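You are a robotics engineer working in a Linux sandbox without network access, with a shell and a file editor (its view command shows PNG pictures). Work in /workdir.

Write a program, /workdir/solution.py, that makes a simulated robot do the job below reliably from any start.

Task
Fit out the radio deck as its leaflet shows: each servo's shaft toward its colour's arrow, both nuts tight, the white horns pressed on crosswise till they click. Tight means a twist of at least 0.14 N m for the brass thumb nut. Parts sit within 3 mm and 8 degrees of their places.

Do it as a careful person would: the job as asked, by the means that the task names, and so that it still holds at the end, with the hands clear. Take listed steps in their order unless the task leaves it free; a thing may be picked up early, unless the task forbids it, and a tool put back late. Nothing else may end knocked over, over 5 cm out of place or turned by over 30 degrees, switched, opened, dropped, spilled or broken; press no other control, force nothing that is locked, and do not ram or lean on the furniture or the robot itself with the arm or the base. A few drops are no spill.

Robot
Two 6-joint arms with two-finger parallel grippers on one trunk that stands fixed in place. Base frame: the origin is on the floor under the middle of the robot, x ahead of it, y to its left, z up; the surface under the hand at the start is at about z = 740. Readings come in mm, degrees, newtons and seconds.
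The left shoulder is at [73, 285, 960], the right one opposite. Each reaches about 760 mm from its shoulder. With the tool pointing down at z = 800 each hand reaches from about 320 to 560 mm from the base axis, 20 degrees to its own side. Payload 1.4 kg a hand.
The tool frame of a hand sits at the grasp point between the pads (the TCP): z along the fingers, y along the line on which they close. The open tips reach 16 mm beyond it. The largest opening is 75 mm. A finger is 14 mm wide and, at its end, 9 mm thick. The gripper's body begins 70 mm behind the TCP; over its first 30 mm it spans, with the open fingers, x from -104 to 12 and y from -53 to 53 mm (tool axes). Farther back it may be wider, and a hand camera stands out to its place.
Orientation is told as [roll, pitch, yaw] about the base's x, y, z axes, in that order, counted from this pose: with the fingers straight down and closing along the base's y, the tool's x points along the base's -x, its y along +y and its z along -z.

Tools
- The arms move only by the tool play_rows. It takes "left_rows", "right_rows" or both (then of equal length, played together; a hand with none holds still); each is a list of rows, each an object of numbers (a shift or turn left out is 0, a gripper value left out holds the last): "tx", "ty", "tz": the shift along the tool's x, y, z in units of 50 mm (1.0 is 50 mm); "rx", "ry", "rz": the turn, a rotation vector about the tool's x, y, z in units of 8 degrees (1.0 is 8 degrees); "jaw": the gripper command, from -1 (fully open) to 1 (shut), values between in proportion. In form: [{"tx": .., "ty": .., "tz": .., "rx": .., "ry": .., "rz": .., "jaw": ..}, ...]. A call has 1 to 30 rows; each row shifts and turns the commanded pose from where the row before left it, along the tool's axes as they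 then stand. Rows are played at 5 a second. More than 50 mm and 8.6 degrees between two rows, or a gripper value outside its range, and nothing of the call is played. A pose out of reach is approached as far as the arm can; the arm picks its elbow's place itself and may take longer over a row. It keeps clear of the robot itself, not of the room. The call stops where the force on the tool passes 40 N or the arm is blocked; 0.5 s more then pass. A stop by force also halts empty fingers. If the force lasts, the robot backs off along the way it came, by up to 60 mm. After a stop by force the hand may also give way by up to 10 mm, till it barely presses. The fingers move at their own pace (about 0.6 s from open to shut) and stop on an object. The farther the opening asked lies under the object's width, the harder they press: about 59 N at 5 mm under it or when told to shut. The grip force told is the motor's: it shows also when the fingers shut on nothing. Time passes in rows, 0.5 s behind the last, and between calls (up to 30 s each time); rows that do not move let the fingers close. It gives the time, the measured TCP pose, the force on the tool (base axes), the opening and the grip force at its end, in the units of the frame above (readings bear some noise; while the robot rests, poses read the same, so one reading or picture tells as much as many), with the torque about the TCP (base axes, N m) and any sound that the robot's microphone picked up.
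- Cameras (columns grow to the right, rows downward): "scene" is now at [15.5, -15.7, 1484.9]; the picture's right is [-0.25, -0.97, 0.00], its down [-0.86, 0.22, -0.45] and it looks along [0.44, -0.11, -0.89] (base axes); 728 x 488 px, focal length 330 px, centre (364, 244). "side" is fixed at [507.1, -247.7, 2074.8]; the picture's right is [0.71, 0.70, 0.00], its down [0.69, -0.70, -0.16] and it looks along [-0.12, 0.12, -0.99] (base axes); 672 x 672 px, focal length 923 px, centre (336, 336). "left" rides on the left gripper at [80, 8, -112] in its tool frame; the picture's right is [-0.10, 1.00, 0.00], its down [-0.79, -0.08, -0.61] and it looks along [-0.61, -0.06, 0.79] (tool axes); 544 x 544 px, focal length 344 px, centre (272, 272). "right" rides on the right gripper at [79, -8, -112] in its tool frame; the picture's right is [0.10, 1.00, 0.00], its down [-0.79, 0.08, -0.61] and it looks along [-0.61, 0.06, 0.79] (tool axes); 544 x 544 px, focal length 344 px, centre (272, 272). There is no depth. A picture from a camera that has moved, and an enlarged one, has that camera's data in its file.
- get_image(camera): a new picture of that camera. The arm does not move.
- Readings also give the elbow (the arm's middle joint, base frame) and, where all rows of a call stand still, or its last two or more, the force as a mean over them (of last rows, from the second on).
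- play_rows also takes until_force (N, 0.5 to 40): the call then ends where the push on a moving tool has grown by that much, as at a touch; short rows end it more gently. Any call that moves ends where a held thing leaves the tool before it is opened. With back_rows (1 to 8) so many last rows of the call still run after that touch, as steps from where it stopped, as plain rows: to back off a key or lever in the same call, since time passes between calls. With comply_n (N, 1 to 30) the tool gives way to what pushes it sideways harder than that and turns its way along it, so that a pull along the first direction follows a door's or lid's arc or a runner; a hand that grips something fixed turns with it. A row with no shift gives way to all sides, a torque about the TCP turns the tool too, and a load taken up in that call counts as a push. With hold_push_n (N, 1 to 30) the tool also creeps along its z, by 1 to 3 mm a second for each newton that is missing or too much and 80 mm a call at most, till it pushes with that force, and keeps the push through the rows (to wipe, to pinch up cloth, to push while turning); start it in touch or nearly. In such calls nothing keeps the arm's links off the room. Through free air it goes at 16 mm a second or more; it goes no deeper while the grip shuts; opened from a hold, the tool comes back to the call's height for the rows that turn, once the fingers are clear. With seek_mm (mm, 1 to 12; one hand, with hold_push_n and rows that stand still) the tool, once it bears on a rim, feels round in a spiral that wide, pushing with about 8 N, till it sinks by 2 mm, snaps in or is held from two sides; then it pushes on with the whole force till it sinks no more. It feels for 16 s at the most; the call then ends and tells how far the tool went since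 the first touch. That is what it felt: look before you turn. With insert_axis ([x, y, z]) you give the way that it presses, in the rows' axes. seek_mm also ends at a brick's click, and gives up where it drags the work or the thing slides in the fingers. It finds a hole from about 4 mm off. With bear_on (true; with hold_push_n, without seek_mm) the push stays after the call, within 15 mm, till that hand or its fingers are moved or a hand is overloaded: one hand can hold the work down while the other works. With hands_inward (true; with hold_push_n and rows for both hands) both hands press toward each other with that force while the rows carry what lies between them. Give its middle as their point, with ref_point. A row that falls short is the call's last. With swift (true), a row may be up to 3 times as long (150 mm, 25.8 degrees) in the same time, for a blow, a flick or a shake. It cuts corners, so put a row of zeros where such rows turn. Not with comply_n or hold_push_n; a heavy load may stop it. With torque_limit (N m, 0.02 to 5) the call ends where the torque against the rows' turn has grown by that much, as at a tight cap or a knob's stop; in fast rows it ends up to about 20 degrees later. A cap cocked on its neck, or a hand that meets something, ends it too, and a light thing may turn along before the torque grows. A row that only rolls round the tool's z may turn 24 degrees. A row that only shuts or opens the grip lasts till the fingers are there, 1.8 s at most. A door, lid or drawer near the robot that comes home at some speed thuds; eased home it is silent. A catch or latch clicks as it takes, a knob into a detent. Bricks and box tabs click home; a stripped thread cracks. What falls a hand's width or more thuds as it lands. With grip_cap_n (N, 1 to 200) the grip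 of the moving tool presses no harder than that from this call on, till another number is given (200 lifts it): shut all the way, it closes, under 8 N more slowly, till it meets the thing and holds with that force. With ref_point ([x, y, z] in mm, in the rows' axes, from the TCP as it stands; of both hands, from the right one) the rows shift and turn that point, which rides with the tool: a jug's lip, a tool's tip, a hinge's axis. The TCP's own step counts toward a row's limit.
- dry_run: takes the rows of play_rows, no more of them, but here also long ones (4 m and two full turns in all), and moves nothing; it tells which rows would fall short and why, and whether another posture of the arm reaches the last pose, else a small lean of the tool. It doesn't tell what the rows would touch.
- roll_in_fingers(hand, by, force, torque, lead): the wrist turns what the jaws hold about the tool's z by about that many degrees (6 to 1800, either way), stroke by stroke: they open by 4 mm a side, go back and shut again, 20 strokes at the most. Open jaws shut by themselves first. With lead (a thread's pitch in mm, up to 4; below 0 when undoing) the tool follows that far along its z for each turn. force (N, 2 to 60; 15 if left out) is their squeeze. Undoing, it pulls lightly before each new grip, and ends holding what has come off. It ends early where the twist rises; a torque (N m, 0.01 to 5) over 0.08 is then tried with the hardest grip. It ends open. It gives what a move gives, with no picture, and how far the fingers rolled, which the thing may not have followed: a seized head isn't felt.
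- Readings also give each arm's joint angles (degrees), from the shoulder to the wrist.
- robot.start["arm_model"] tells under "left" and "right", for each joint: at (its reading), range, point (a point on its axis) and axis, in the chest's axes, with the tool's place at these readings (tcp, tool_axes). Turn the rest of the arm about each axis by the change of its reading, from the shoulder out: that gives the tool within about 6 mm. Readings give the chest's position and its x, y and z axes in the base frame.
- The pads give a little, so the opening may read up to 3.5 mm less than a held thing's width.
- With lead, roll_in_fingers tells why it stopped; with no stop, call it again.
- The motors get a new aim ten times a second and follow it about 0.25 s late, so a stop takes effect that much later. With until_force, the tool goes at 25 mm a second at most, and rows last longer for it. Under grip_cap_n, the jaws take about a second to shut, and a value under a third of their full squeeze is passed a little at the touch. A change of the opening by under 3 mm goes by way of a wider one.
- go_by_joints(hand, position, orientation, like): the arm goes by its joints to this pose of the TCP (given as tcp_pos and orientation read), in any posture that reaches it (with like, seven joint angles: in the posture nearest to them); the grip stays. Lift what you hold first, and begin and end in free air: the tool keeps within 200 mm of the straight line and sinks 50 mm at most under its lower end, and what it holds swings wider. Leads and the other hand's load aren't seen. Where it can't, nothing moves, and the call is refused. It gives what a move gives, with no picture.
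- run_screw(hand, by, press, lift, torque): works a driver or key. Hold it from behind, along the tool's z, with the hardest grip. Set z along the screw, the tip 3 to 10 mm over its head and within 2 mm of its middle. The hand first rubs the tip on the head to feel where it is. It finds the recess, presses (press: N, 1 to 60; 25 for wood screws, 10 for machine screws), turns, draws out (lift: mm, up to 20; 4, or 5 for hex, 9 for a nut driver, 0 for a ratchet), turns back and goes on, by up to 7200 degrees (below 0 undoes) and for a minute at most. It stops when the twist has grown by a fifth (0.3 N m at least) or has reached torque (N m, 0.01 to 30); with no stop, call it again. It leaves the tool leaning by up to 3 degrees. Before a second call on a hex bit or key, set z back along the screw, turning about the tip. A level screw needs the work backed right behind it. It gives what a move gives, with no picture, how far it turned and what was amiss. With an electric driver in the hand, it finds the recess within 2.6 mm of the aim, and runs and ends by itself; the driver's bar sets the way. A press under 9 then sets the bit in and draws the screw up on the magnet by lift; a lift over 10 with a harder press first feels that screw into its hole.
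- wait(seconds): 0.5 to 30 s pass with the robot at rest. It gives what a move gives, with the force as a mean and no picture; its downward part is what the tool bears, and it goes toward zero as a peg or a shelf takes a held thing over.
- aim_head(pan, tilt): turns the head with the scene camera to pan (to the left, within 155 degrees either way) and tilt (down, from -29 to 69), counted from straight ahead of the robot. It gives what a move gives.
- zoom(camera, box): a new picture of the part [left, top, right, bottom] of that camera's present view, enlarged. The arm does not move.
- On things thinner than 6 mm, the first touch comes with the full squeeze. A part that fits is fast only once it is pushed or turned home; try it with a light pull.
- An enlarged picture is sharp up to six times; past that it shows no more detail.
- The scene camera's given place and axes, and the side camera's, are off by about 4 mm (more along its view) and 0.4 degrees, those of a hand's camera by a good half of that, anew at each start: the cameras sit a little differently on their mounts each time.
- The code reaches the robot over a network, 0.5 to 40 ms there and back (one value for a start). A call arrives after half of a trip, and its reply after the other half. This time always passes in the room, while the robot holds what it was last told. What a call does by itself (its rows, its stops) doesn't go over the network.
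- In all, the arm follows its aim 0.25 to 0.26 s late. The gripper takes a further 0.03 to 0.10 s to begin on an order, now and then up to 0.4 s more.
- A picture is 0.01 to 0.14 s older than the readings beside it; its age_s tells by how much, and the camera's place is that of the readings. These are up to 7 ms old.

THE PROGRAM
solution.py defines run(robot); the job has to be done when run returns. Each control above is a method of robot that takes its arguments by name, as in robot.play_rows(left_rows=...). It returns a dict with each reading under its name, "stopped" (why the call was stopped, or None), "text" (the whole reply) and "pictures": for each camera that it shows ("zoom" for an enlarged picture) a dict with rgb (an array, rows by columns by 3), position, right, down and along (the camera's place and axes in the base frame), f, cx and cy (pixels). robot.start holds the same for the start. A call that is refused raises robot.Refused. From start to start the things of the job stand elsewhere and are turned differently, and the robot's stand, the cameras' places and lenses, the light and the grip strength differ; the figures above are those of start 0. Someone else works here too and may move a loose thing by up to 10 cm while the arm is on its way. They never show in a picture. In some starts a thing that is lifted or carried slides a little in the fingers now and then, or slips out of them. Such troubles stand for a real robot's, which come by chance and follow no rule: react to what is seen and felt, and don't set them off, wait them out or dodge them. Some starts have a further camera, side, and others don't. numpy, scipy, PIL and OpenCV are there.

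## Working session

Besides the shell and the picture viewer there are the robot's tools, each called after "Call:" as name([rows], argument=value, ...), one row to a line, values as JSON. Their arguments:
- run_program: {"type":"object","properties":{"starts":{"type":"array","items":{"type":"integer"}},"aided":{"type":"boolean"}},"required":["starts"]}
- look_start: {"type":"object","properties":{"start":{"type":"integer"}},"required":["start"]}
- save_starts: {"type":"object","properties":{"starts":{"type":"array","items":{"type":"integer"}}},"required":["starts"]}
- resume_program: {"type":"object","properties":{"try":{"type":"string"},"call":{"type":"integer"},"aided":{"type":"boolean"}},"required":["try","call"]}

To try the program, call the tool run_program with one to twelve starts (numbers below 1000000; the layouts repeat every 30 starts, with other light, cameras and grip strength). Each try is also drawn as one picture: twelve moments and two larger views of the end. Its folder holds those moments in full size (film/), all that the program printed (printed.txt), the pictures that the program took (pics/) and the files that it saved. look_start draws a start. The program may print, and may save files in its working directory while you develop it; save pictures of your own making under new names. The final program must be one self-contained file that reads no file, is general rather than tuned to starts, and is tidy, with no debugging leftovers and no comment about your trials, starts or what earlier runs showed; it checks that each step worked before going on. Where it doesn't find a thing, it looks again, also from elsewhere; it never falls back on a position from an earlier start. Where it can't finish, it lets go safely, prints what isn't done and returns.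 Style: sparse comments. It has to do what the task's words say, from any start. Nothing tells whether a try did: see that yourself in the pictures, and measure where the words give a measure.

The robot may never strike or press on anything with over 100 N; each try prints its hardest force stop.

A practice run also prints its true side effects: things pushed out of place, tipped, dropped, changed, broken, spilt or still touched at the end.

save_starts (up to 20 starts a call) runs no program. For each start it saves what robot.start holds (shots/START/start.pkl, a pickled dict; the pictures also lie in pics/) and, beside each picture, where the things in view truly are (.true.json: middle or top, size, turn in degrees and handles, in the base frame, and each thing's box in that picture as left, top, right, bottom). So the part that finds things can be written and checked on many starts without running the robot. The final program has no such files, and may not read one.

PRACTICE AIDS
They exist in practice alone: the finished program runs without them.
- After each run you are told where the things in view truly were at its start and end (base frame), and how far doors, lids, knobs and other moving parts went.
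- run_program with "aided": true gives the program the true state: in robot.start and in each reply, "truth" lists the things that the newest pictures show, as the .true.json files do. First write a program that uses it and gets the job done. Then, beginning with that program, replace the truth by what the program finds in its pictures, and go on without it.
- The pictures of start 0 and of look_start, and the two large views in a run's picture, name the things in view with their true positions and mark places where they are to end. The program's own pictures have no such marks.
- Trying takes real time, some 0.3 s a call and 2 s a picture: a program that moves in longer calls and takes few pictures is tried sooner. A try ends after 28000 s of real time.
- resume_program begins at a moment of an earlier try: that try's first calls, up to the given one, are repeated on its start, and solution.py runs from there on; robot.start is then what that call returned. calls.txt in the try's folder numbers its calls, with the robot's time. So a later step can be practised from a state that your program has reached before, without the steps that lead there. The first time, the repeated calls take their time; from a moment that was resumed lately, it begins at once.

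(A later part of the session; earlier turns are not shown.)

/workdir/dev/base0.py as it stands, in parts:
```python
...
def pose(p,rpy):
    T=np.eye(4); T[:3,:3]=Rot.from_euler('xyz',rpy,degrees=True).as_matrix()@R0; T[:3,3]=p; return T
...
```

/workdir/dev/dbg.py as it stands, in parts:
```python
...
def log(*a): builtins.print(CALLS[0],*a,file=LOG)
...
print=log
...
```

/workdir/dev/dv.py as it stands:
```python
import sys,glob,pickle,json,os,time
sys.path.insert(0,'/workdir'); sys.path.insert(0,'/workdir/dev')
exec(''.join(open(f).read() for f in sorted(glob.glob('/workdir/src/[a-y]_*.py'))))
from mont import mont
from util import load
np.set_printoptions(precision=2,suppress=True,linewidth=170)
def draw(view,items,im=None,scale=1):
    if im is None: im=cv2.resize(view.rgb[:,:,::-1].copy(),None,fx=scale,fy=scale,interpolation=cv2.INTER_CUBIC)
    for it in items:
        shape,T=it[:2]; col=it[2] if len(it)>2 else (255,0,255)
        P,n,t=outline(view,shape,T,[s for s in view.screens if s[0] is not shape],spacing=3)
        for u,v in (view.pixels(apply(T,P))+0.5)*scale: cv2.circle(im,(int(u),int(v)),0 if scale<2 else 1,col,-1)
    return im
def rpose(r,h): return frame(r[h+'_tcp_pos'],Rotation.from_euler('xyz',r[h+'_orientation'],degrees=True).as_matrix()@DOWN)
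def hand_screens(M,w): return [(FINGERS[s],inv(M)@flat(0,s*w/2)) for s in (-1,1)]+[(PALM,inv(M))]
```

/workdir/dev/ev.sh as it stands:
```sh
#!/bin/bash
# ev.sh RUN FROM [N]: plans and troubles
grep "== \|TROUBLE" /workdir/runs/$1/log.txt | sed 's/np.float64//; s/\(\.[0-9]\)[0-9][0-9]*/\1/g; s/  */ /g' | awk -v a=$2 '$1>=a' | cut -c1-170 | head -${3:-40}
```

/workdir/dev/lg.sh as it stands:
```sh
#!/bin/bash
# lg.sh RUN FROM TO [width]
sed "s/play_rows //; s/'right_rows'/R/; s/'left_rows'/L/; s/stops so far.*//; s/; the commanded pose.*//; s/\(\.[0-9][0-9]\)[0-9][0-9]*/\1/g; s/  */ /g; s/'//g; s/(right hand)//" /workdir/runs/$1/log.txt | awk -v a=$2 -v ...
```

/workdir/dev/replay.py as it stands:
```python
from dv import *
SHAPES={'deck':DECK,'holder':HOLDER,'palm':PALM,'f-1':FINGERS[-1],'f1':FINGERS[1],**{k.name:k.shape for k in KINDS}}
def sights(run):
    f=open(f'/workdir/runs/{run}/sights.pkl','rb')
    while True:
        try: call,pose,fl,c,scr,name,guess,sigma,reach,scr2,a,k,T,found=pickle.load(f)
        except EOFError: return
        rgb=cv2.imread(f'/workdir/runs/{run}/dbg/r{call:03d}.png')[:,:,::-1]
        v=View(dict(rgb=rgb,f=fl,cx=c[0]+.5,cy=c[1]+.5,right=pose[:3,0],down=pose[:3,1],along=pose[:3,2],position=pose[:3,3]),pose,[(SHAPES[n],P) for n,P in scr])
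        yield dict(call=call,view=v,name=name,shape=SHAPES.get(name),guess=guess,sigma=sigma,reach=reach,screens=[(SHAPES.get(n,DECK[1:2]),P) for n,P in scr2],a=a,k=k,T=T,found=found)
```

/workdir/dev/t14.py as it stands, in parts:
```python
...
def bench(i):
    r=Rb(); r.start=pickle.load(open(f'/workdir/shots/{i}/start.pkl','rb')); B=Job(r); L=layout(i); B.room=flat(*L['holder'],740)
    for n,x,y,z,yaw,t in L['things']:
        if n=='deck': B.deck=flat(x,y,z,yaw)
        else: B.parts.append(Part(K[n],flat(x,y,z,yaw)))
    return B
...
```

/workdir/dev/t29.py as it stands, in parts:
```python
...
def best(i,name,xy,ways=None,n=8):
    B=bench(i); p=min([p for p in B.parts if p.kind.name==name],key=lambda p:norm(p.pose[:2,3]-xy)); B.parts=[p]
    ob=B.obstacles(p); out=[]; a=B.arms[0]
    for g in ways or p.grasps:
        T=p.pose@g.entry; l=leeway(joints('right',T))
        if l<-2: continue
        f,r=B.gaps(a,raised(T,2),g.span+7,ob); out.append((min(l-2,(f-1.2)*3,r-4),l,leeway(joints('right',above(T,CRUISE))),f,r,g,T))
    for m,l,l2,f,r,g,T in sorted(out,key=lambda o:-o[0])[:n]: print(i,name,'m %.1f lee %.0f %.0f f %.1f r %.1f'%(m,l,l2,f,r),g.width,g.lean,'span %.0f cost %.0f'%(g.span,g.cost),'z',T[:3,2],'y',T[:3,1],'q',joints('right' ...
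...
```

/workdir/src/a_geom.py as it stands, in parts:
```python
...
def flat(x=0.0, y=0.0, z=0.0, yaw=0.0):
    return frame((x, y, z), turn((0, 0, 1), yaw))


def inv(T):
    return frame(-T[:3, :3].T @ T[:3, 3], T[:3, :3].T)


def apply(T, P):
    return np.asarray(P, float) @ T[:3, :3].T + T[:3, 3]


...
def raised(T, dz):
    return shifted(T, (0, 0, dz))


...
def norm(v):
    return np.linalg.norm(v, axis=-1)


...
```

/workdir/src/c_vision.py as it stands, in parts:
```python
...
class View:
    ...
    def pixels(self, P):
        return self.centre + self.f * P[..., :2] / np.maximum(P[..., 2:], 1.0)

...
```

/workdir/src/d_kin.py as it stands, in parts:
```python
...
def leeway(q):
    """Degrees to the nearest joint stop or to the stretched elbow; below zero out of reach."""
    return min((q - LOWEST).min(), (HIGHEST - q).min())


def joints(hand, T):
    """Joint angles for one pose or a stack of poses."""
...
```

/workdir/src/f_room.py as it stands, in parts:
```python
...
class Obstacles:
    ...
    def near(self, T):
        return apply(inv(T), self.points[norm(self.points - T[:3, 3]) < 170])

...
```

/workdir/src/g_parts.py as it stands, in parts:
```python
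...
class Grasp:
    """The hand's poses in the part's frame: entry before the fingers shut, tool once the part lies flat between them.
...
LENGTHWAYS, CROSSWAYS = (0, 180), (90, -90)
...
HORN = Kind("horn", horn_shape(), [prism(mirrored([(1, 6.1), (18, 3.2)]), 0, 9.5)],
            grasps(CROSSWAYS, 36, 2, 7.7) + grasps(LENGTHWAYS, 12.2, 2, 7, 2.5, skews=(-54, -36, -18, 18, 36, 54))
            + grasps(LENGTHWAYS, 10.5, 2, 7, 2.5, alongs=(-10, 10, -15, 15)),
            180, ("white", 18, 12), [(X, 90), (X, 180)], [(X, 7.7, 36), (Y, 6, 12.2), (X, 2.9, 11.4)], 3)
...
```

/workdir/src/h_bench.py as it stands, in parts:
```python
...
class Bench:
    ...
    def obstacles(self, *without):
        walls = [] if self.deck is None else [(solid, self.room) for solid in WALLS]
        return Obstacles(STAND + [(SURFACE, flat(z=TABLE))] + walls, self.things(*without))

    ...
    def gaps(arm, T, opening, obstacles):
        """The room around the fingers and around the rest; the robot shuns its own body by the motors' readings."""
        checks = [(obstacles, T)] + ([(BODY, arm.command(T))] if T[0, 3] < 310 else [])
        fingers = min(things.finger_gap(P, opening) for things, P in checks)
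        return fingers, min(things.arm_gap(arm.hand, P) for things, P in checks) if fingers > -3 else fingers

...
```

View /tmp/m.png

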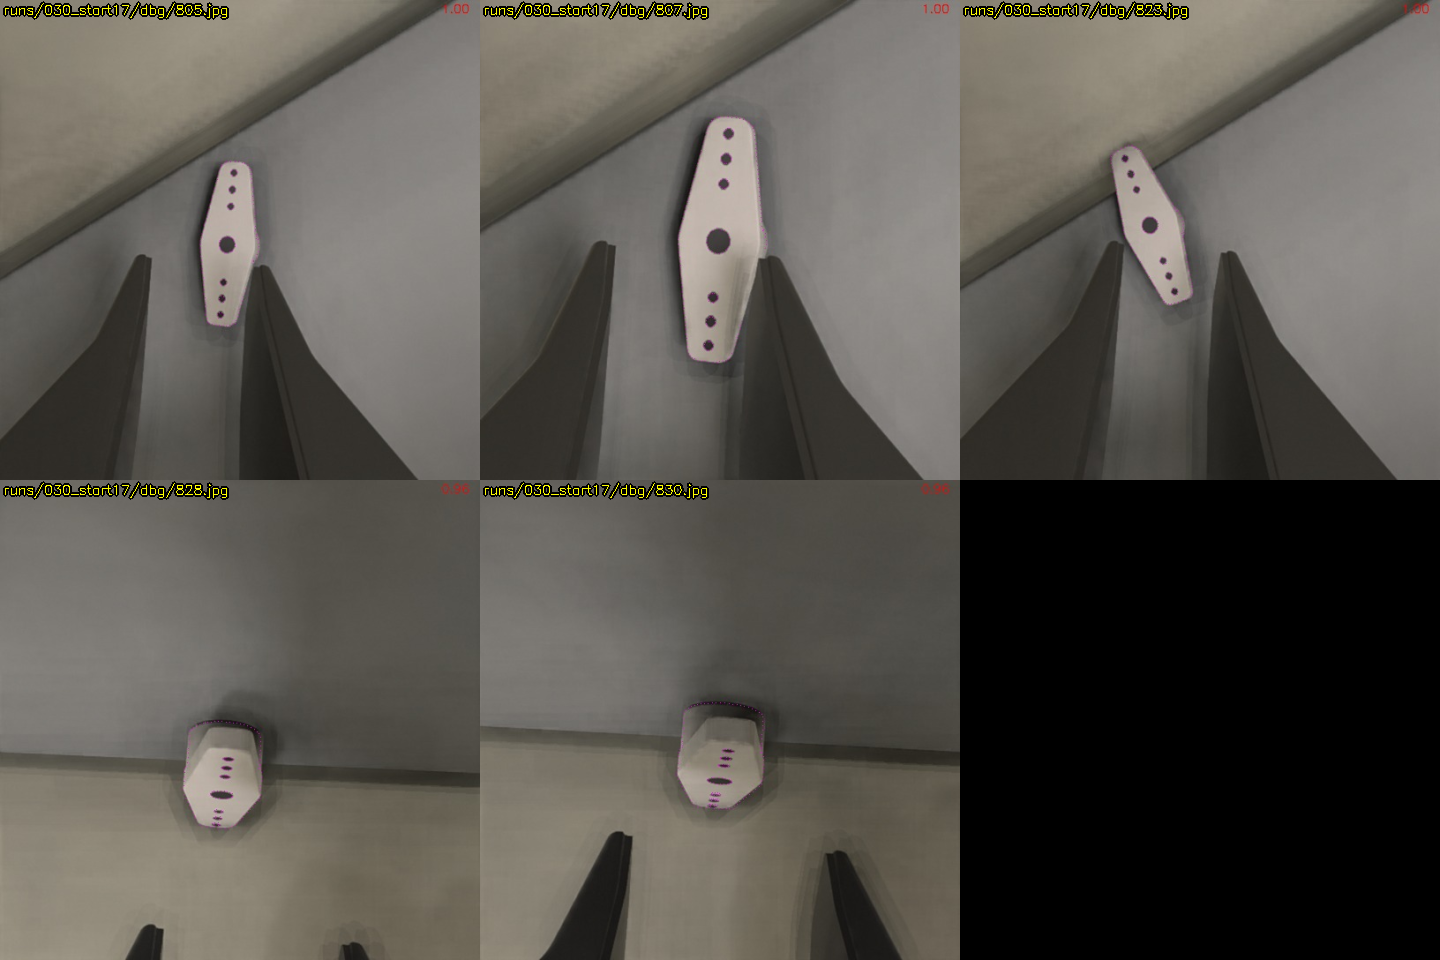

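```bash
cd /workdir; awk '$1>=803 && $1<=835' runs/030_start17/moves.txt | sed 's/  */ /g' | cut -c1-140; cat src/f_room.py; cat dev/t33.py | head -40
```

```text
803 r 17 [ 525.4 -560.3 793.1] aim-read [-2. -2. -2.] [-0. 0.3 0.2] Fz -0.3 Tz 0.0 w 18.2
804 r 1 [ 525.5 -560.3 793.2] aim-read [-2.1 -2. -2.1] [-0. 0.3 0.2] Fz 0.1 Tz 0.0 w 18.2
806 r 3 [ 524.8 -563.8 782. ] aim-read [-2.6 -2. -3.7] [-0.2 0.7 0.1] Fz 0.2 Tz 0.0 w 18.2
808 r 3 [ 523.4 -563.2 766.5] aim-read [-2.3 -3.1 -1.2] [-0.1 0.3 0.5] Fz -0.1 Tz 0.04 w 18.2
809 r 1 [ 523.8 -566.2 764.6] aim-read [-2.5 -0.7 -2.4] [-0.1 0.2 0.2] Fz 1.8 Tz 0.02 w 18.2
810 r 1 [ 524.1 -565.9 764.8] aim-read [-2.8 -0. -4.3] [-0.1 0. 0.1] Fz 1.7 Tz 0.04 w 18.2
811 r 1 [ 524.3 -565.8 764.6] aim-read [-3.2 0.7 -6. ] [-0.4 -0.1 0. ] Fz 3.2 Tz -0.02 w 18.6
812 r 1 [ 523.9 -565.5 764.8] aim-read [-3.1 1.2 -7.9] [-0.8 -0.1 -0.3] Fz 2.2 Tz 0.01 w 18.7
813 r 1 [ 523.6 -565.7 764.5] aim-read [-2.9 2.1 -9.5] [-1. -0.1 -0.4] Fz 2.1 Tz -0.01 w 18.7
814 r 1 [ 523.8 -566. 764.9] aim-read [ -3. 3. -10.3] [-1. -0.4 -0.4] Fz -0.2 Tz 0.01 w 18.7
815 r 1 [ 525.3 -565.5 765.7] aim-read [-1.5 -0.5 -1.9] [-0.2 0.1 -0. ] Fz 0.0 Tz 0.02 w 18.7
816 r 1 [ 525.4 -565.5 766.1] aim-read [-1.6 -0.5 -2.3] [-0.2 -0. -0. ] Fz 0.5 Tz 0.01 w 0.0
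817 r 1 [ 524.5 -565.4 765.2] aim-read [-0.7 -0.6 -1.3] [ 0. -0.1 0. ] Fz 1.5 Tz -0.03 w 8.1
818 r 9 [ 531.3 -567.7 894.5] aim-read [-7. 2.4 -5.1] [-2. 0.8 -1.4] Fz -1.4 Tz -0.06 w 8.1
819 r 7 [ 522.2 -564.8 786.4] aim-read [1.6 0.5 5. ] [ 0.6 -0.4 0.3] Fz -1.4 Tz 0.0 w 18.0
820 r 1 [ 525.8 -564.7 789.5] aim-read [-2. 0.4 1.7] [ 0. -0.2 0. ] Fz -0.5 Tz 0.0 w 18.0
821 r 1 [ 523.7 -564.2 787.9] aim-read [ 0. -0.1 3.4] [ 0.3 -0.3 0.3] Fz -0.6 Tz -0.02 w 18.0
822 r 1 [ 523.7 -564.2 787.9] aim-read [ 0. -0.1 3.4] [ 0.3 -0.3 0.3] Fz -1.3 Tz -0.03 w 18.0
824 r 1 [ 523.6 -564.1 787.8] aim-read [ 0.1 -0.2 3.5] [ 0.3 -0.3 0.3] Fz -0.4 Tz 0.02 w 25.9
825 r 7 [ 530.2 -565.3 894.5] aim-read [-6.7 1.3 -5. ] [-2. 0.8 -1.3] Fz -1.1 Tz -0.01 w 25.9
826 r 28 [ 531.3 -561.7 791. ] aim-read [-2.4 -1.6 -4.4] [ 0.5 -0.2 0. ] Fz 0.4 Tz 0.01 w 24.8
827 r 1 [ 531.3 -561.7 791.1] aim-read [-2.4 -1.6 -4.5] [ 0.5 -0.2 0. ] Fz 0.4 Tz 0.0 w 24.8
829 r 3 [ 526.6 -562.9 777.8] aim-read [-3.3 -2.4 -5.3] [ 0.6 -0.4 0.4] Fz 0.6 Tz -0.03 w 24.8
831 r 3 [ 523.7 -563.7 763.8] aim-read [-1.6 -1. -3.2] [ 0.1 -0.3 0.3] Fz 1.6 Tz -0.02 w 24.8
832 r 1 [ 524.7 -563.6 761.5] aim-read [-1.9 -0.3 -3.9] [ 0.1 -0.2 0.1] Fz 0.0 Tz 0.01 w 24.8
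833 r 1 [ 525. -563.5 759.3] aim-read [-1.9 0.2 -3.5] [ 0.1 -0.1 -0.2] Fz -0.1 Tz 0.01 w 24.8
834 r 1 [ 526.5 -557.3 759.5] aim-read [-3.4 -6.2 -3.6] [ 0.2 -0.6 0.7] Fz 1.4 Tz -0.02 w 0.0
835 r 1 [ 526.7 -557.6 757.8] aim-read [-3.7 -5.8 -1.9] [ 0.4 -0.8 0.7] Fz -0.5 Tz 0.02 w 7.8


# ---------------------------------------------------------------- keeping clear

def wire(solid, spacing=5.0):
    return np.vstack([np.linspace(a, b, int(norm(b - a) / spacing) + 2) for a, b, _, _ in solid.edges])


FINGER = Solid([(x, y, z) for z, back, thick in ((16, -7, 4), (-54, -74, 27), (-87, -97, 27))
                for x in (back, 6.5) for y in (0, thick)])
HAND = [block(107, 84, -92, -54, -45.5), block(30, 30, -128, -96, 82)]
FINGER_WIRE, HAND_WIRE = wire(FINGER, 6), np.vstack([wire(solid, 25) for solid in HAND])
WRIST_WIRE = np.array([(x, y, z) for x in (30, 92) for y, z in disc(34, n=10)])


def arm_points(hand, q):
    """Points and radii that cover the arm behind its fingers."""
    elbow, wrist, tool = links(hand, q)
    balls = np.vstack([apply(tool, [(-TOOL[0], 0, z) for z in (-110, -140, -170)]),
                       np.linspace(apply(wrist, (0, 0, WRIST)), elbow, 6)])
    points = np.vstack([apply(tool, HAND_WIRE), apply(wrist, WRIST_WIRE)])
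    return np.vstack([balls, points]), np.r_[[31] * 3, [40] * 6, np.zeros(len(points))]


class Obstacles:
    def __init__(self, walls, things):
        """Both are lists of (solid, pose); only things are small enough to poke into the hand."""
        planes = [np.c_[n := solid.planes[:, :3] @ T[:3, :3].T, solid.planes[:, 3] - n @ T[:3, 3]]
                  for solid, T in walls + things]
        self.planes = np.vstack(planes)
        self.firsts = np.cumsum([0] + [len(p) for p in planes[:-1]])
        self.points = np.vstack([apply(T, wire(solid)) for solid, T in things] + [np.zeros((1, 3))])

    def gap(self, P):
        return np.maximum.reduceat(P @ self.planes[:, :3].T + self.planes[:, 3], self.firsts, axis=1).min(1)

    def near(self, T):
        return apply(inv(T), self.points[norm(self.points - T[:3, 3]) < 170])

    def finger_gap(self, T, opening):
        finger, near = FINGER_WIRE + (0, opening / 2, 0), self.near(T)
        near[:, 1] = np.abs(near[:, 1]) - opening / 2
        return np.r_[self.gap(apply(T, np.vstack([finger, finger * (1, -1, 1)]))), FINGER.gap(near)].min()

    def arm_gap(self, hand, T):
        (P, radii), near = arm_points(hand, joints(hand, T)), self.near(T)
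        return np.concatenate([self.gap(P) - radii, *(solid.gap(near) for solid in HAND)]).min()


STAND = [(block(334, 894, 768, 857), frame()),
         *[(prism(disc(64, *base[:2], 12), 850, 1010), frame()) for base in BASE.values()]]
BODY = Obstacles(STAND, [])

# The workplace, counted from the horn holder's foot.
SURFACE = block(4000, 4000, -100, 0)
WALLS = [block(4000, 500, -100, 2000, y=-345 - 250),
         Solid([(x, y, z) for x, z in ((40, 0), (230, 270), (600, 270), (600, 0)) for y in (-900, 900)]),
         block(500, 4000, -100, 2000, x=230 + 250)]
FITTINGS = [block(36, 170, 0, 12), *[block(4, 4, 12, 17.5, y=y) for y in (-60, 0, 60)],
            block(100, 100, 0, 12, -190, 340), block(64, 64, 0, 100, -190, 340), block(24, 190, 95, 112, -190, 350),
            block(38, 38, 100, 154, -190, 340), block(50, 210, 0, 40, -25, 330)]
WORK_AREA = np.array([[-345, -350], [33, 280]])

DECK_BULK = [block(224, 130, 0, 9), block(210, 120, 9, DECK_TOP),
             *[block(5, 5, DECK_TOP, STUD_TOP, BED_X, y) for y in (-STUD_Y, STUD_Y)],
             *[block(55, 31, DECK_TOP, DECK_TOP + 6, BED_X, y) for y in (-BED_Y, BED_Y)]]
from t29 import *
nut=grasps(range(0,360,15),21.4,2,7,alongs=(0,-5,5))+grasps(range(0,360,15),21.4,5,8.5,alongs=(0,-5,5))
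horn=grasps(LENGTHWAYS,10,2,7,alongs=(-10,10,-15,15,-19,19),skews=())
if sys.argv[1]=='a':
    best(15,'nut',(525,-424),nut); best(19,'nut',(254,-422),nut)
else:
    best(17,'horn',(532,-572),horn); best(11,'horn',(483,-460),horn,n=4);  best(11,'horn',(483,-460),n=4); best(8,'nut',(418,-415),n=3); best(13,'nut',(243,-416),n=3)
```

```bash
cd /workdir; cat dev/t29.py | head -40; cat dev/t14.py; cat src/a_geom.py | sed -n 1,128p | grep -n "^def \|^class \|^[A-Z_, ]* = " 
```

```text
from t14 import *
def best(i,name,xy,ways=None,n=8):
    B=bench(i); p=min([p for p in B.parts if p.kind.name==name],key=lambda p:norm(p.pose[:2,3]-xy)); B.parts=[p]
    ob=B.obstacles(p); out=[]; a=B.arms[0]
    for g in ways or p.grasps:
        T=p.pose@g.entry; l=leeway(joints('right',T))
        if l<-2: continue
        f,r=B.gaps(a,raised(T,2),g.span+7,ob); out.append((min(l-2,(f-1.2)*3,r-4),l,leeway(joints('right',above(T,CRUISE))),f,r,g,T))
    for m,l,l2,f,r,g,T in sorted(out,key=lambda o:-o[0])[:n]: print(i,name,'m %.1f lee %.0f %.0f f %.1f r %.1f'%(m,l,l2,f,r),g.width,g.lean,'span %.0f cost %.0f'%(g.span,g.cost),'z',T[:3,2],'y',T[:3,1],'q',joints('right',T).round())
if __name__=='__main__':
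    best(15,'nut',(525,-424)); best(17,'horn',(532,-572)); best(11,'horn',(483,-460),n=3); best(19,'nut',(254,-422),n=3)
from dv import *
from truth import layout
K={'red':SERVOS['red'],'green':SERVOS['green'],'yellow':SERVOS['yellow'],'battery':BATTERY,'receiver':RECEIVER,'strap':STRAP,'horn':HORN,'nut':NUT}
class Rb: pass
def bench(i):
    r=Rb(); r.start=pickle.load(open(f'/workdir/shots/{i}/start.pkl','rb')); B=Job(r); L=layout(i); B.room=flat(*L['holder'],740)
    for n,x,y,z,yaw,t in L['things']:
        if n=='deck': B.deck=flat(x,y,z,yaw)
        else: B.parts.append(Part(K[n],flat(x,y,z,yaw)))
    return B
def gs(a,g): return '%s%d/%d%s'%('L'*(a.hand=='left'),g.width,g.lean,'*'*(not g.plain))
if __name__=='__main__':
  for i in map(int,sys.argv[1:]):
    B=bench(i); out=[]; t0=time.time()
    for pl in B.places:
        kind=pl.kind; goals=B.goals(kind)
        c=[(B.plan_direct(p,goals),p) for p in B.parts if p.kind is kind and not p.fitted]
        if not c: continue
        d,p=min(c,key=lambda a:a[0][0])
        if d[0]>5:
            (c2,way,P),p2=min(((B.plan_relay(p,goals),p) for _,p in c),key=lambda a:a[0][0])
            if c2+2<d[0]: p=p2
            if min(c2,d[0])>8: out.append('%s[d%.0f r%.0f %s]'%(kind.name[:3],d[0],c2,gs(*way[:2]) if way else ''))
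        p.pose=goals[0]; p.fitted=True; pl.part=p
        if kind is NUT:
            try: a,s=B.plan_strokes(p); (len(s)<20 or a.hand=='left') and out.append('stroke %s %d'%(a.hand,len(s)))
            except Trouble as e: out.append(str(e))
    print(i,'%.0fs'%(time.time()-t0),', '.join(out),flush=True)
12:TABLE = 740.0
13:X, Y, Z = np.eye(3)
14:DOWN = np.diag([-1.0, 1.0, -1.0])
19:def frame(p=(0, 0, 0), R=np.eye(3)):
20:    T = np.eye(4)
25:def turn(axis, degrees):
29:def flat(x=0.0, y=0.0, z=0.0, yaw=0.0):
33:def inv(T):
37:def apply(T, P):
41:def step(v):
46:def offset(T):
50:def shifted(T, d):
54:def raised(T, dz):
58:def yaw_of(T):
62:def tilt_of(T):
66:def norm(v):
72:class Solid:
102:def rect(w, h, x=0.0, y=0.0):
106:def disc(r, x=0.0, y=0.0, n=20):
111:def loft(*layers, colour=None, mark=False):
115:def prism(outline, z0, z1, colour=None):
119:def block(w, h, z0, z1, x=0.0, y=0.0, colour=None):
123:def mark(outline, z, colour):
127:def mirrored(quarter):
```

```bash
cd /workdir/dev; cat > t35.py <<'E'
from t29 import *
def skewed(yaw,skew,along,lean,roll):
    g=Grasp(flat(yaw=yaw),12.2,2,7,2.5,lean,roll,along,skew)
    P=apply(inv(g.entry),HORN.wire); near=P[(P[:,0]<7.5)&(P[:,0]>-8-(16-P[:,2]))]
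    if len(near)<5: g.sound=False; return g
    lo,hi=near[:,1].min(),near[:,1].max()
    g.span=hi-lo; g.entry=g.entry@flat(0,(lo+hi)/2); g.desc=(skew,along,lean,roll)
    return g
ways=[skewed(y,s,a,l,r) for y in LENGTHWAYS for s in (-72,-54,-36,-18,18,36,54,72) for a in (-9,-5,0,5,9) for l in range(-30,55,10) for r in (0,-16,16,-25,25,-35,35)]
ways=[g for g in ways if g.sound]
print(len(ways))
def best2(i,xy,n=8):
    B=bench(i); p=min([p for p in B.parts if p.kind is HORN],key=lambda p:norm(p.pose[:2,3]-xy)); B.parts=[p]
    ob=B.obstacles(p); out=[]; a=B.arms[0]
    for g in ways:
        T=p.pose@g.entry; l=leeway(joints('right',T))
        if l<-2: continue
        f,r=B.gaps(a,raised(T,2),g.span+7,ob); out.append((min(l-2,(f-1.2)*3,r-4),l,f,r,g,T))
    for m,l,f,r,g,T in sorted(out,key=lambda o:-o[0])[:n]: print(i,'m %.1f lee %.0f f %.1f r %.1f'%(m,l,f,r),g.desc,'span %.0f cost %.0f'%(g.span,g.cost),'z',T[:3,2],'y',T[:3,1],'low',T[2,3]-740)
best2(17,(532,-572),12); best(17,'horn',(532,-572),n=6)
E
time python t35.py
```

```text
720
17 m 2.3 lee 9 f 4.0 r 6.3 (18, -9, 50, 0) span 15 cost 14 z [-0.21 -0.74 -0.64] y [ 0.96 -0.28  0.  ] low 17.263890635258008
17 m -1.4 lee 10 f 4.0 r 2.6 (18, -5, 50, 0) span 15 cost 13 z [-0.21 -0.74 -0.64] y [ 0.96 -0.28  0.  ] low 17.263890635258008
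17 m -5.5 lee 7 f 3.8 r -1.5 (36, 9, -30, 0) span 24 cost 11 z [ 0.02 -0.5  -0.87] y [-1.   -0.03  0.  ] low 19.106406460551057
17 m -6.1 lee 11 f 4.0 r -2.1 (18, 0, 50, 0) span 15 cost 12 z [-0.21 -0.74 -0.64] y [ 0.96 -0.28  0.  ] low 17.263890635258008
17 m -8.4 lee 7 f 3.8 r -4.4 (18, 9, -30, 0) span 16 cost 10 z [-0.14 -0.48 -0.87] y [-0.96  0.28  0.  ] low 19.106406460551057
17 m -9.5 lee 6 f 3.8 r -5.5 (36, 5, -30, 0) span 25 cost 11 z [ 0.02 -0.5  -0.87] y [-1.   -0.03  0.  ] low 19.106406460551057
17 m -10.0 lee 67 f 3.4 r -6.0 (72, -9, 50, 0) span 34 cost 17 z [ 0.47 -0.6  -0.64] y [0.79 0.62 0.  ] low 17.263890635258008
17 m -10.7 lee 13 f 4.0 r -6.7 (18, 5, 50, 0) span 15 cost 13 z [-0.21 -0.74 -0.64] y [ 0.96 -0.28  0.  ] low 17.263890635258008
17 m -11.8 lee 40 f 4.0 r -7.8 (36, -9, 40, 0) span 20 cost 13 z [ 0.02 -0.64 -0.77] y [1.   0.03 0.  ] low 18.434830552866174
17 m -12.2 lee 7 f 3.8 r -8.2 (18, 5, -30, 0) span 16 cost 10 z [-0.14 -0.48 -0.87] y [-0.96  0.28  0.  ] low 19.106406460551057
17 m -12.5 lee 40 f 4.0 r -8.5 (36, -5, 40, 0) span 21 cost 12 z [ 0.02 -0.64 -0.77] y [1.   0.03 0.  ] low 18.434830552866174
17 m -14.0 lee 67 f -1.4 r -10.0 (72, -5, 50, 0) span 36 cost 16 z [ 0.47 -0.6  -0.64] y [0.79 0.62 0.  ] low 17.263890635258008
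17 horn m 5.5 lee 7 -12 f 3.4 r 9.5 10.5 -30 span 11 cost 14 z [-0.08 -0.55 -0.83] y [-0.8   0.54 -0.28] q [-15.  81.  33.  61.  33. -68.]
17 horn m 2.5 lee 5 -12 f 3.4 r 9.5 10.5 -30 span 11 cost 15 z [-0.08 -0.55 -0.83] y [-0.8   0.54 -0.28] q [-15.  83.  30.  63.  33. -68.]
17 horn m -0.8 lee 7 7 f 3.7 r 3.2 12.2 -35 span 28 cost 12 z [ 0.02 -0.57 -0.82] y [-1.   -0.03  0.  ] q [ -16.   64.   72.   32.   33. -111.]
17 horn m -1.2 lee 11 -12 f 4.0 r 2.8 12.2 50 span 20 cost 13 z [-0.21 -0.74 -0.64] y [ 0.96 -0.28  0.  ] q [-18.  77.  37.  63.  50.  87.]
17 horn m -1.4 lee 1 -12 f 3.7 r 5.7 10.5 50 span 11 cost 18 z [-0.28 -0.73 -0.62] y [ 0.8  -0.54  0.28] q [-17.  82.  28.  76.  52. 117.]
17 horn m -1.7 lee 8 -2 f 3.6 r 2.3 10.5 40 span 11 cost 17 z [-0.18 -0.65 -0.74] y [ 0.8  -0.54  0.28] q [-19.  70.  49.  58.  42. 110.]
real	0m11.230s
user	0m10.761s
sys	0m0.418s
```

```bash
cd /workdir; grep -h -A400 "relay horn right 10.5\|relay horn left 10.5" runs/030_start*/log.txt | grep "== relay horn\|TROUBLE\|  held" | cut -c1-70 | head -30; echo; grep -l "relay horn right 10.5" runs/*/log.txt; echo; dev/lg.sh 030_start15 486 560 170 | grep -v "sight deck\|sight f" | head -60
```

```text
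802 == relay horn right 10.5 -30 False [ 519.3 -575.1  740.     0.    
816 TROUBLE the fingers did not close on the horn
818 == relay horn right 10.5 -30 False [ 519.5 -577.2  740.     0.    
823 TROUBLE there is less room at the horn than it seemed
825 == relay horn right 10.5 50 False [ 525.6 -586.3  740.     0.    -
834 TROUBLE the fingers did not close on the horn
836 == relay horn right 10.5 -38 False [ 522.  -585.3  740.     0.    
850 TROUBLE the fingers do not get down beside the horn
852 == relay horn right 10.5 50 False [ 523.5 -584.   740.     0.    -
862 TROUBLE the fingers did not close on the horn
864 == relay horn right 10.5 50 False [ 521.3 -583.2  740.     0.    -
867 TROUBLE the horn is not where it was
876 TROUBLE the horn cannot be reached
878 TROUBLE the horn cannot be reached
880 TROUBLE the horn cannot be reached
882 TROUBLE the horn cannot be reached
884 TROUBLE the horn cannot be reached
886 TROUBLE the horn cannot be reached
888 TROUBLE the horn cannot be reached
890 TROUBLE the horn cannot be reached
892 TROUBLE the horn cannot be reached
972 == relay horn right 10.5 25 False [525.1  44.5 740.    0.   -0.   
975 TROUBLE there is less room at the horn than it seemed

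runs/030_start17/log.txt
runs/030_start5/log.txt

487 sight nut 0.98 [-1.4 0.5 3. -0.2 0.1 -6.1]
489 sight nut 1.00 [-0.1 1.4 0.7 -0.3 0. 7.2]
495 TROUBLE the fingers do not get down beside the nut
497 == plan nut 25.95 (right, 21.4, -38, np.float64(35.4)) [ 503.5 -423.1 740. -0. 0. 6.7]
497 == by relay 28.90
500 sight nut 0.93 [ 1.8 -1. 2.4 -0.3 -0.1 -6.3]
500 TROUBLE there is less room at the nut than it seemed
502 == plan nut 25.08 (right, 21.4, 50, np.float64(35.4)) [ 505.3 -423.9 740. -0. 0. 0.4]
502 == by relay 23.68
506 sight nut 0.99 [-0.6 -1.8 5.1 -0.6 -0. 8.2]
506 TROUBLE there is less room at the nut than it seemed
508 == plan nut 34.76 (right, 21.4, -38, np.float64(35.4)) [ 504.7 -425.7 740. -0. 0. 8.6]
508 == by relay 46.30
512 sight nut 0.94 [ 0.5 1.2 2.6 -0.1 0.1 6.4]
514 sight nut 1.00 [ 0.6 1.9 2. -0.1 -0. 0.1]
521 TROUBLE the fingers do not get down beside the nut
523 == plan nut 26.30 (right, 21.4, 50, np.float64(35.4)) [ 505.2 -422.4 740. -0. 0. 15.1]
523 == by relay 27.73
528 sight nut 0.98 [ 2.9 -3.9 4.8 -0.7 0.2 9.7]
528 TROUBLE there is less room at the nut than it seemed
530 == plan nut 35.71 (right, 21.4, -38, np.float64(35.4)) [ 509. -425.5 740. -0. 0. 24.9]
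530 == by relay 48.63
534 sight nut 0.97 [ 0.7 1. 2.5 -0.2 0. 7.7]
536 sight nut 0.99 [-0.1 0.8 2.2 -0.1 0.1 6.4]
543 at [ 4.7 -5.7 -2.1 0.5 0.2 -0.6]
544 {R: 1, grip_cap_n: 200} [531.8, -422.0, 772.2] [-7.0, 39.1, 94.2] F [0.6, -1.2, 0.5] T [-0.02, 0.02, 0.0] w 19.6 57.0
547 sight nut 0.98 [ 1.5 2.2 -4.6 -0.6 0.1 -0.2]
547 held 19.6 [ 1.5 2.2 -4.6 -0.6 0.1 -0.2]
551 sight nut 0.91 [ 0. 0. 0. 0.2 -0.1 -0. ]
551 miss [-2.2 6.6 3.3 1.3 1.1 1.3]
554 sight nut 0.89 [-0.1 -0.1 -0.1 -0.3 0.2 -0. ]
554 miss [-0. 0.8 -0.5 -0.4 -0.4 -0.5]
554 enter [-0. 0.8 11.5 -0.4 -0.4 -0.5] [-2.5 5.8 -0.5]
555 enter [-0. 0.6 11.1 -0.4 -0.2 -0.6] [-2.7 4.9 -0.1]
556 enter [ 1.1 -1. 11.1 -0.3 -0.1 -0.2] [-1. 4.4 -0.1]
557 enter [ 1. -0.9 11. -0.3 -0.1 -0.2] [-0.5 4.4 -0. ]
558 enter [ 0.7 -0.7 10.9 -0.3 -0.1 -0.3] [-0.3 4.3 -0. ]
559 enter [ 0. -0.2 10.5 -0. 0. -0.2] [-0.6 4.3 0.3]
560 enter [-1. 0.8 8.8 0.5 0.4 -0. ] [-1.9 4.2 -1.1]
```

```bash
cd /workdir; dev/lg.sh 030_start4 120 131 330 | grep -v "sight deck\|sight f"; echo; dev/lg.sh 030_start20 218 290 150 | grep -v "sight deck\|sight f\|enter" | awk '{ if ($2=="sight" && $4<0.5) next; print}' | head -40
```

```text
121 sight red servo 0.88 [ 0.1 -0.4 0. -0.1 0. -0. ]
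124 at [1.3 0.8 0.6 0.2 0.4 0.2]
125 {R: 1, grip_cap_n: 200} [580.6, 37.5, 785.5] [-0.3, -39.5, 20.2] F [-3.1, -2.7, 1.0] T [0.04, 0.04, -0.02] w 38.4 55.4
128 sight red servo 0.89 [-0.2 -0.1 -2.4 -0.2 -0.1 -0.1]
128 held 38.4 [-0.2 -0.1 -2.4 -0.2 -0.1 -0.1]
129 {R: 28} [538.2, -120.7, 820.9] [-3.3, -23.5, 50.2] F [-0.2, -0.8, 0.3] T [0.0, 0.01, 0.02] w 0.2 36.7 stopped in row 14 : the held thing left the tool
129 TROUBLE the right arm was stopped on its way

218 at [-0.2 0.6 -0.1 -0.1 -0.2 0.2]
219 {R: 1, grip_cap_n: 200} [440.6, -311.5, 765.5] [-1.0, 1.2, -42.4] F [-0.5, -0.5, 0.1] T [-0.04, 0.0, 0.01] w 46.5 53.6
221 {R: 1} [442.6, -311.6, 784.8] [-0.8, 0.9, -42.5] F [0.8, 0.7, -0.3] T [-0.01, -0.01, 0.01] w 0.1 40.8 stopped in row 1 : the held thing left the t
222 go_by_joints {hand: right, position: [442.6, -311.6, 784.8], orientation: [-0.80, 0.90, -42.5], like: [-5.6, 44.0, 0.0, 89.7, 47.6, 90.2, 36.9]} [
223 sight battery 0.69 [ 1. 5.4 -10.4 -9. 1.7 2.5]
223 held 0.1 [ 1. 5.4 -10.4 -9. 1.7 2.5]
227 sight battery 0.54 [-0. 2.4 -8.9 16.9 -0.1 0.3]
227 sight battery 0.51 [ -0.2 0.3 -7.8 -25.8 0.7 0.4]
227 TROUBLE the battery is not in the fingers as it was
232 fitted battery 0.45 [ 3.1 1.3 5. 1.4 -4.9 -1.8]
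239 sight battery 1.00 [17.5 2.5 -3.5 -0.5 -0.4 51.7]
243 sight battery 1.00 [13.7 0.8 -1.9 -0.4 -0.3 51.9]
243 == plan battery 0.59 (right, 48, 0, np.float64(62.0)) [ 446.2 -305.3 740. 0. 0. 51.9]
246 sight battery 1.00 [-1.5 -1.3 -0.6 -0.7 0.2 -0.3]
246 sight horn 1.00 [-0.3 0.7 -0.2 -0.4 0.1 -0. ]
248 sight battery 1.00 [-0. -0.1 0. -0.7 0.2 -0.1]
251 at [-2. 1.1 0.2 0. -0.3 -0. ]
252 {R: 1, grip_cap_n: 200} [444.1, -308.5, 765.4] [-1.1, 0.9, -39.8] F [0.3, 0.4, 1.9] T [-0.04, 0.0, 0.03] w 46.5 53.4
256 sight battery 1.00 [ 0. 2.6 1. -0.7 0. 0.2]
256 held 46.5 [ 0. 2.6 1. -0.7 0. 0.2]
259 sight battery 0.91 [-0. 0.1 0.2 -0. 0. 0.1]
259 miss [ 0.6 -2.2 6.4 -0.5 -0. -0.4]
261 sight battery 0.88 [-0. 0. 0.2 -0.2 -0. -0. ]
261 miss [-0.1 0.4 0.3 -0.3 0.1 -0. ]
278 sight battery 0.99 [-0.3 0.9 0.1 1.3 0.3 -0.1]
278 fitted battery 0.99 [-0.3 0.9 0.1 1.3 0.3 -0.1]
278 == plan strap 0.08 (right, 16, 0, np.float64(30.0)) [ 390.3 -159.9 740. 0. 0. 33.3]
278 == relay horn right 36 0 True [ 412.6 -171.1 740. 0. 0. 44.9] [412.7 -66.2 740. 0. 0. 0. ]
281 sight horn 1.00 [ 2.6 1.6 -0.5 -0.8 0.2 0.1]
281 sight strap 0.88 [-0.1 0.4 0.8 0.2 0.3 -0.1]
283 sight horn 1.00 [-0.1 -0.1 -0.3 -0.9 0.2 -0. ]
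286 at [-0.5 -0.3 -0.4 -0.1 0.1 -0.1]
287 {R: 1, grip_cap_n: 200} [410.6, -171.2, 756.9] [1.4, 0.0, 133.9] F [0.3, -0.9, 0.4] T [-0.02, -0.04, -0.02] w 38.2 53.0
287 TROUBLE the fingers did not close on the horn
289 == plan strap 1.25 (right, 16, 10, np.float64(30.0)) [ 390.3 -158.2 740. -0. 0. 33.3]
```

```bash
cd /workdir; python - <<'E'
import numpy as np
from scipy.spatial.transform import Rotation as R
for v in ([85.3,49.3,45.1],[52.1,-91.1,-91.1],[24.8,92.6,-22.7],[-57.6,99.8,-83.8]): print(v,R.from_rotvec(v,degrees=True).as_matrix()[:,2].round(2))
E
dev/lg.sh 030_start6 555 570 150 | grep -v "sight deck\|sight f"| head -30; dev/ev.sh 030_start6 1050 100 | grep -v "by relay\|plan nut inf" | cut -c1-150 | head -32
```

```text
[85.3, 49.3, 45.1] [ 0.86 -0.5  -0.09]
[52.1, -91.1, -91.1] [-0.86  0.51 -0.  ]
[24.8, 92.6, -22.7] [ 0.86 -0.5  -0.09]
[-57.6, 99.8, -83.8] [ 0.85 -0.49 -0.17]
568 sight nut 0.45 [ 0.8 1.1 -0.3 -0.1 0.2 -10. ]
568 sight nut 0.93 [-3.4 1.8 1.3 -1.8 58.3 1.9]
568 sight nut 0.99 [ 4.1 0.6 1.6 -0.7 -30.4 -0.7]
568 sight nut 0.86 [-5.3 1.4 3.6 1.4 57.5 -2.2]
568 sight nut 0.99 [ 0.9 0.4 -0.3 0.7 -30.5 0.7]
568 sight nut 0.37 [-1.3 -2.9 1. -0.8 -2.5 10.6]
568 sight nut 0.38 [ 3.1 -1.2 1.3 2.8 0.3 -33.2]
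568 sight nut 0.37 [ 1.3 2.9 1. 0.8 2.5 10.6]
568 sight nut 0.38 [ -3.1 1.2 1.3 -2.8 -0.3 -33.2]
568 == plan nut inf [] [351. 47.1 751. 52.1 -91.1 -91.1]
568 == by relay 12.59
568 == relay nut right 21.4 -30 True [351. 47.1 751. 52.1 -91.1 -91.1] [ 560.4 -220.2 743.9 -0. 23.5 178.5]
1051 == relay nut right 21.4 -30 True [354.2 45.7 751. 52. -91.1 -91.1] [ 560.4 -220.2 743.9 -0. 23.5 178.5]
1062 TROUBLE the fingers do not get down beside the nut
1064 == relay nut right 21.4 45 True [349.9 46.4 751. 52.6 -90.5 -90.5] [ 560.4 -220.2 743.4 0. 23.5 178.5]
1100 == relay nut right 21.4 -5 True [ 559.2 -225.3 750. 102.8 147.8 0. ] [ 560.4 -173.9 750. 127.3 -127.3 -0. ]
1132 == relay nut right 21.4 20 True [ 562.9 -173.9 750. 66.7 167.2 0. ] [ 560.8 -173.9 750.9 -0. -175. -0. ]
1166 == relay nut right 21.4 15 True [ 563.4 -174.2 750. 115.3 138.3 0. ] [ 560.4 -173.9 750. 127.3 127.3 0. ]
1201 == relay nut right 21.4 45 True [ 564.3 -175.3 750. 137.9 115.6 0. ] [346. 53.6 763.3 24.8 92.6 -22.7]
1226 == relay nut right 21.4 45 True [354.1 42.3 751. 51.9 -91.2 -91.2] [ 560.4 -220.2 743.4 -0. 23.5 178.5]
1262 == relay nut right 21.4 50 True [ 563.1 -221.3 750. 161.4 79.7 0. ] [346. 53.6 752.9 24.8 92.6 -22.7]
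1299 == relay nut right 21.4 45 True [356.9 51.5 751. 53.4 -89.7 -89.7] [ 560.4 -220.2 743.4 -0. 23.5 178.5]
1330 TROUBLE the nut could not be brought to hand
1339 == relay nut right 21.4 50 True [ 562.7 -222.9 750. 162.3 77.8 0. ] [346. 53.6 752.4 24.8 92.6 -22.7]
1342 TROUBLE there is less room at the nut than it seemed
1344 == relay nut right 21.4 15 True [ 561.4 -222.4 750. 168.7 62.9 -0. ] [ 560.4 -173.9 750. 127.3 127.3 -0. ]
1376 == relay nut right 21.4 0 True [ 561.4 -175.4 750. 169.1 61.6 0. ] [ 560.4 -174.4 750.9 -0. -179.8 -7.9]
1413 == relay nut right 21.4 45 True [ 562.7 -174. 750. 138. 115.6 -0. ] [346. 53.6 763.3 24.8 92.6 -22.7]
1442 == relay nut right 21.4 45 True [359.9 48.8 751. 51.8 -91.3 -91.3] [ 560.4 -220.2 743.4 -0. 23.5 178.5]
1477 == relay nut right 21.4 15 True [ 560.8 -224.4 750. -165.5 70.8 0. ] [ 560.4 -173.9 750. -180. 0. -0. ]
1512 == relay nut right 21.4 -5 True [ 564.8 -175.1 750. 166.6 68.1 -0. ] [ 560.4 -173.9 750. 0. 180. 0. ]
1515 TROUBLE there is less room at the nut than it seemed
1517 == relay nut right 21.4 20 True [ 562.8 -172.9 750. -160.9 -80.8 -0. ] [ 560.8 -173.9 750.9 -124.7 -124.7 5.4]
1551 == relay nut right 21.4 45 True [ 562.2 -173. 750. 151.8 96.7 0. ] [331.1 53.6 752.9 26.1 97.4 -21.9]
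1582 == relay nut right 21.4 -20 True [333.6 48.6 750.6 87.7 38.7 60.1] [ 560.4 -221.1 744.7 -4.7 -35.8 -161.4]
1616 == plan nut 2.8 ('right', 21.4, 0, (35.4)) [ 562.8 -223.3 740. -0. 0. 6.9]
1643 == strokes right 32 180.0
1788 == strokes right 31 180.0
1861 == strokes right 32 180.0
1872 == plan horn 0.1 ('right', 36, 0, (50.0)) [420.7 16.1 740. 0. 0. 30.2]
1904 == plan horn 0.3 ('right', 36, 5, (50.0)) [ 530.4 -293.9 740. -0. -0. 39.1]
1942 == plan horn 7.7 ('right', 36, 45, (50.0)) [ 568. -107.5 740. -0. -0. 1.3]
2001 TROUBLE the horn does not click
2003 == plan horn 0.2 ('right', 36, 0, (50.0)) [440.3 -96.9 801. 2.3 -1.7 -91.2]
```

```bash
cd /workdir; ls runs/030_start6/dbg | awk -F. '$1+0>=563 && $1+0<=606' | tr '\n' ' '; cd dev; cat > t36.py <<'E'
from replay import *
ims=[]; seen=set()
for s in sights('030_start6'):
    if s['name']=='nut' and s['call'] in (568,571,573,574,575,577,601,1582,1585,1587) and s['found']>0.8 and (s['call'],round(s['T'][0,2])) not in seen:
        seen.add((s['call'],round(s['T'][0,2])))
        v=s['view']; T=inv(v.pose)@s['T']; im=draw(v,[(s['shape'],T)],scale=2); u=(v.pixels(apply(T,np.array([0,0,5.])))*2).astype(int); h=int(v.f/T[2,3]*2*17)
        c=cv2.resize(cv2.getRectSubPix(im,(2*h,2*h),tuple(map(float,u))),(300,300),interpolation=cv2.INTER_AREA); cv2.putText(c,'%d %.2f eye z %.0f'%(s['call'],s['found'],inv(T)[2,3]),(4,14),0,.5,(0,0,255)); ims.append(c)
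ims+= [np.zeros_like(ims[0])]*(-len(ims)%5)
cv2.imwrite('/tmp/m.png',np.vstack([np.hstack(ims[i:i+5]) for i in range(0,len(ims),5)]))
E
python t36.py
```

```text
567.jpg 568.jpg 571.jpg 573.jpg 581.jpg 584.jpg 600.jpg 601.jpg 604.jpg 
```

View /tmp/m.png

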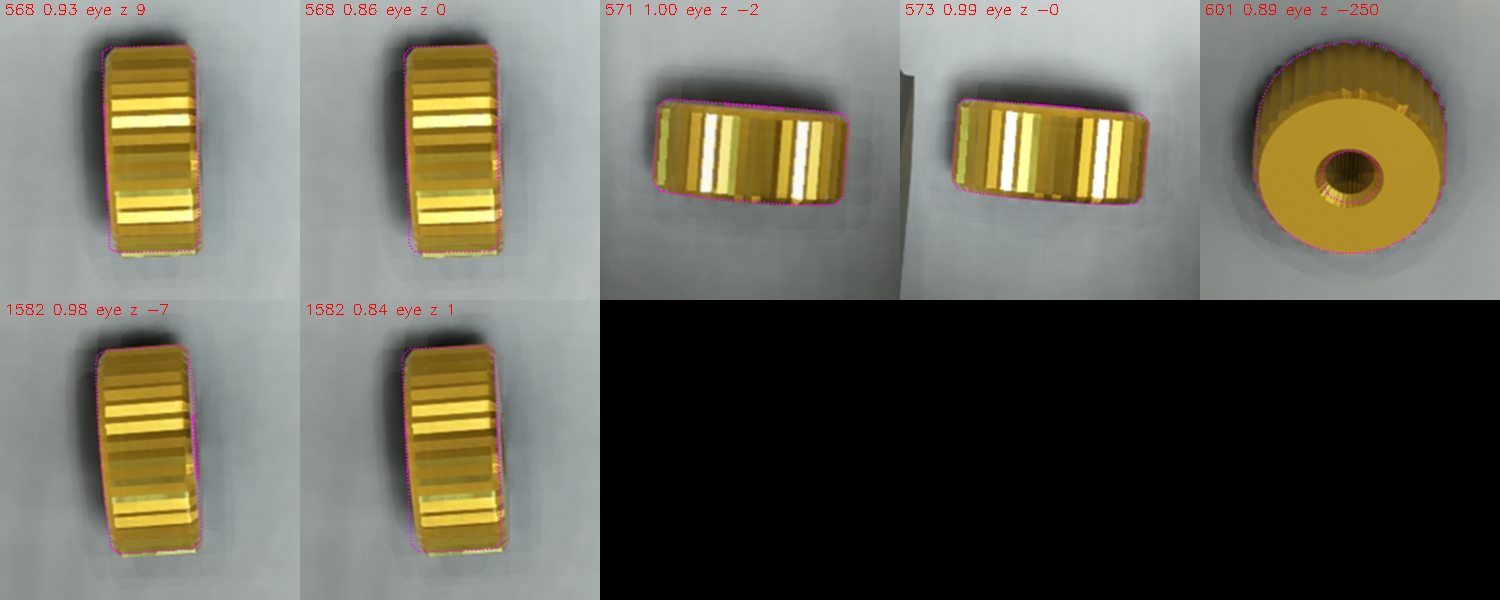

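```bash
cd /workdir
python - <<'E'
import re,glob,numpy as np,collections
out=collections.defaultdict(list)
for f in sorted(glob.glob('runs/0[23][089]_start*/log.txt')):
    kind=None; seq=[]; last=None
    for l in open(f):
        m=re.match(r"(\d+) == plan ([a-z ]+) ",l)
        if m: kind=m[2].split()[-1]; kind={'inf':kind}.get(kind,kind); seq=[]; last=None
        m=re.match(r"(\d+) +(press|enter) \[([^\]]*)\]",l)
        if m:
            v=np.array(m[3].split(),float)
            if m[2]=='enter': last=v
            else: seq.append(v)
        if (' fitted ' in l or 'TROUBLE' in l) and seq:
            out[kind].append((round(max(np.hypot(*v[:2]) for v in seq),1),round(seq[-1][2],1),len(seq),f[6:15].replace('_start',':')+f[15:17].strip('/l')+('!' if 'TROUBLE' in l else ''))); seq=[]
for k,v in out.items(): print(k,len(v),[tuple(map(str,x)) for x in sorted(v)[-6:]])
E
```

```text
servo 43 [('1.7', '-0.1', '1', '30:20'), ('1.7', '0.4', '1', '28:17'), ('1.9', '0.2', '1', '30:4'), ('1.9', '0.6', '1', '28:11'), ('2.1', '0.6', '2', '30:6'), ('2.5', '0.1', '1', '28:17')]
receiver 7 [('0.6', '-0.6', '1', '30:7'), ('0.6', '0.3', '1', '28:9'), ('0.7', '-0.1', '1', '28:29'), ('0.8', '-0.3', '1', '30:27'), ('1.1', '0.2', '1', '30:17'), ('1.2', '-0.1', '1', '28:0')]
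strap 14 [('0.9', '0.3', '1', '30:27'), ('1.2', '-0.2', '1', '28:19'), ('1.2', '0.6', '4', '28:0'), ('1.5', '-0.4', '1', '30:19'), ('1.6', '-1.0', '1', '30:6'), ('1.6', '1.8', '4', '28:4')]
horn 36 [('1.6', '1.5', '1', '30:6'), ('1.9', '2.9', '1', '28:0'), ('2.1', '2.3', '2', '28:8'), ('2.5', '-1.7', '14', '28:11'), ('8.9', '-3.8', '6', '30:6!'), ('8.9', '1.8', '7', '30:5!')]
battery 8 [('0.9', '0.3', '1', '30:29'), ('1.0', '-0.9', '1', '30:4'), ('1.1', '0.2', '1', '28:11'), ('1.2', '-0.0', '1', '28:23'), ('1.5', '0.6', '2', '28:29'), ('1.6', '-0.5', '1', '28:17')]
```

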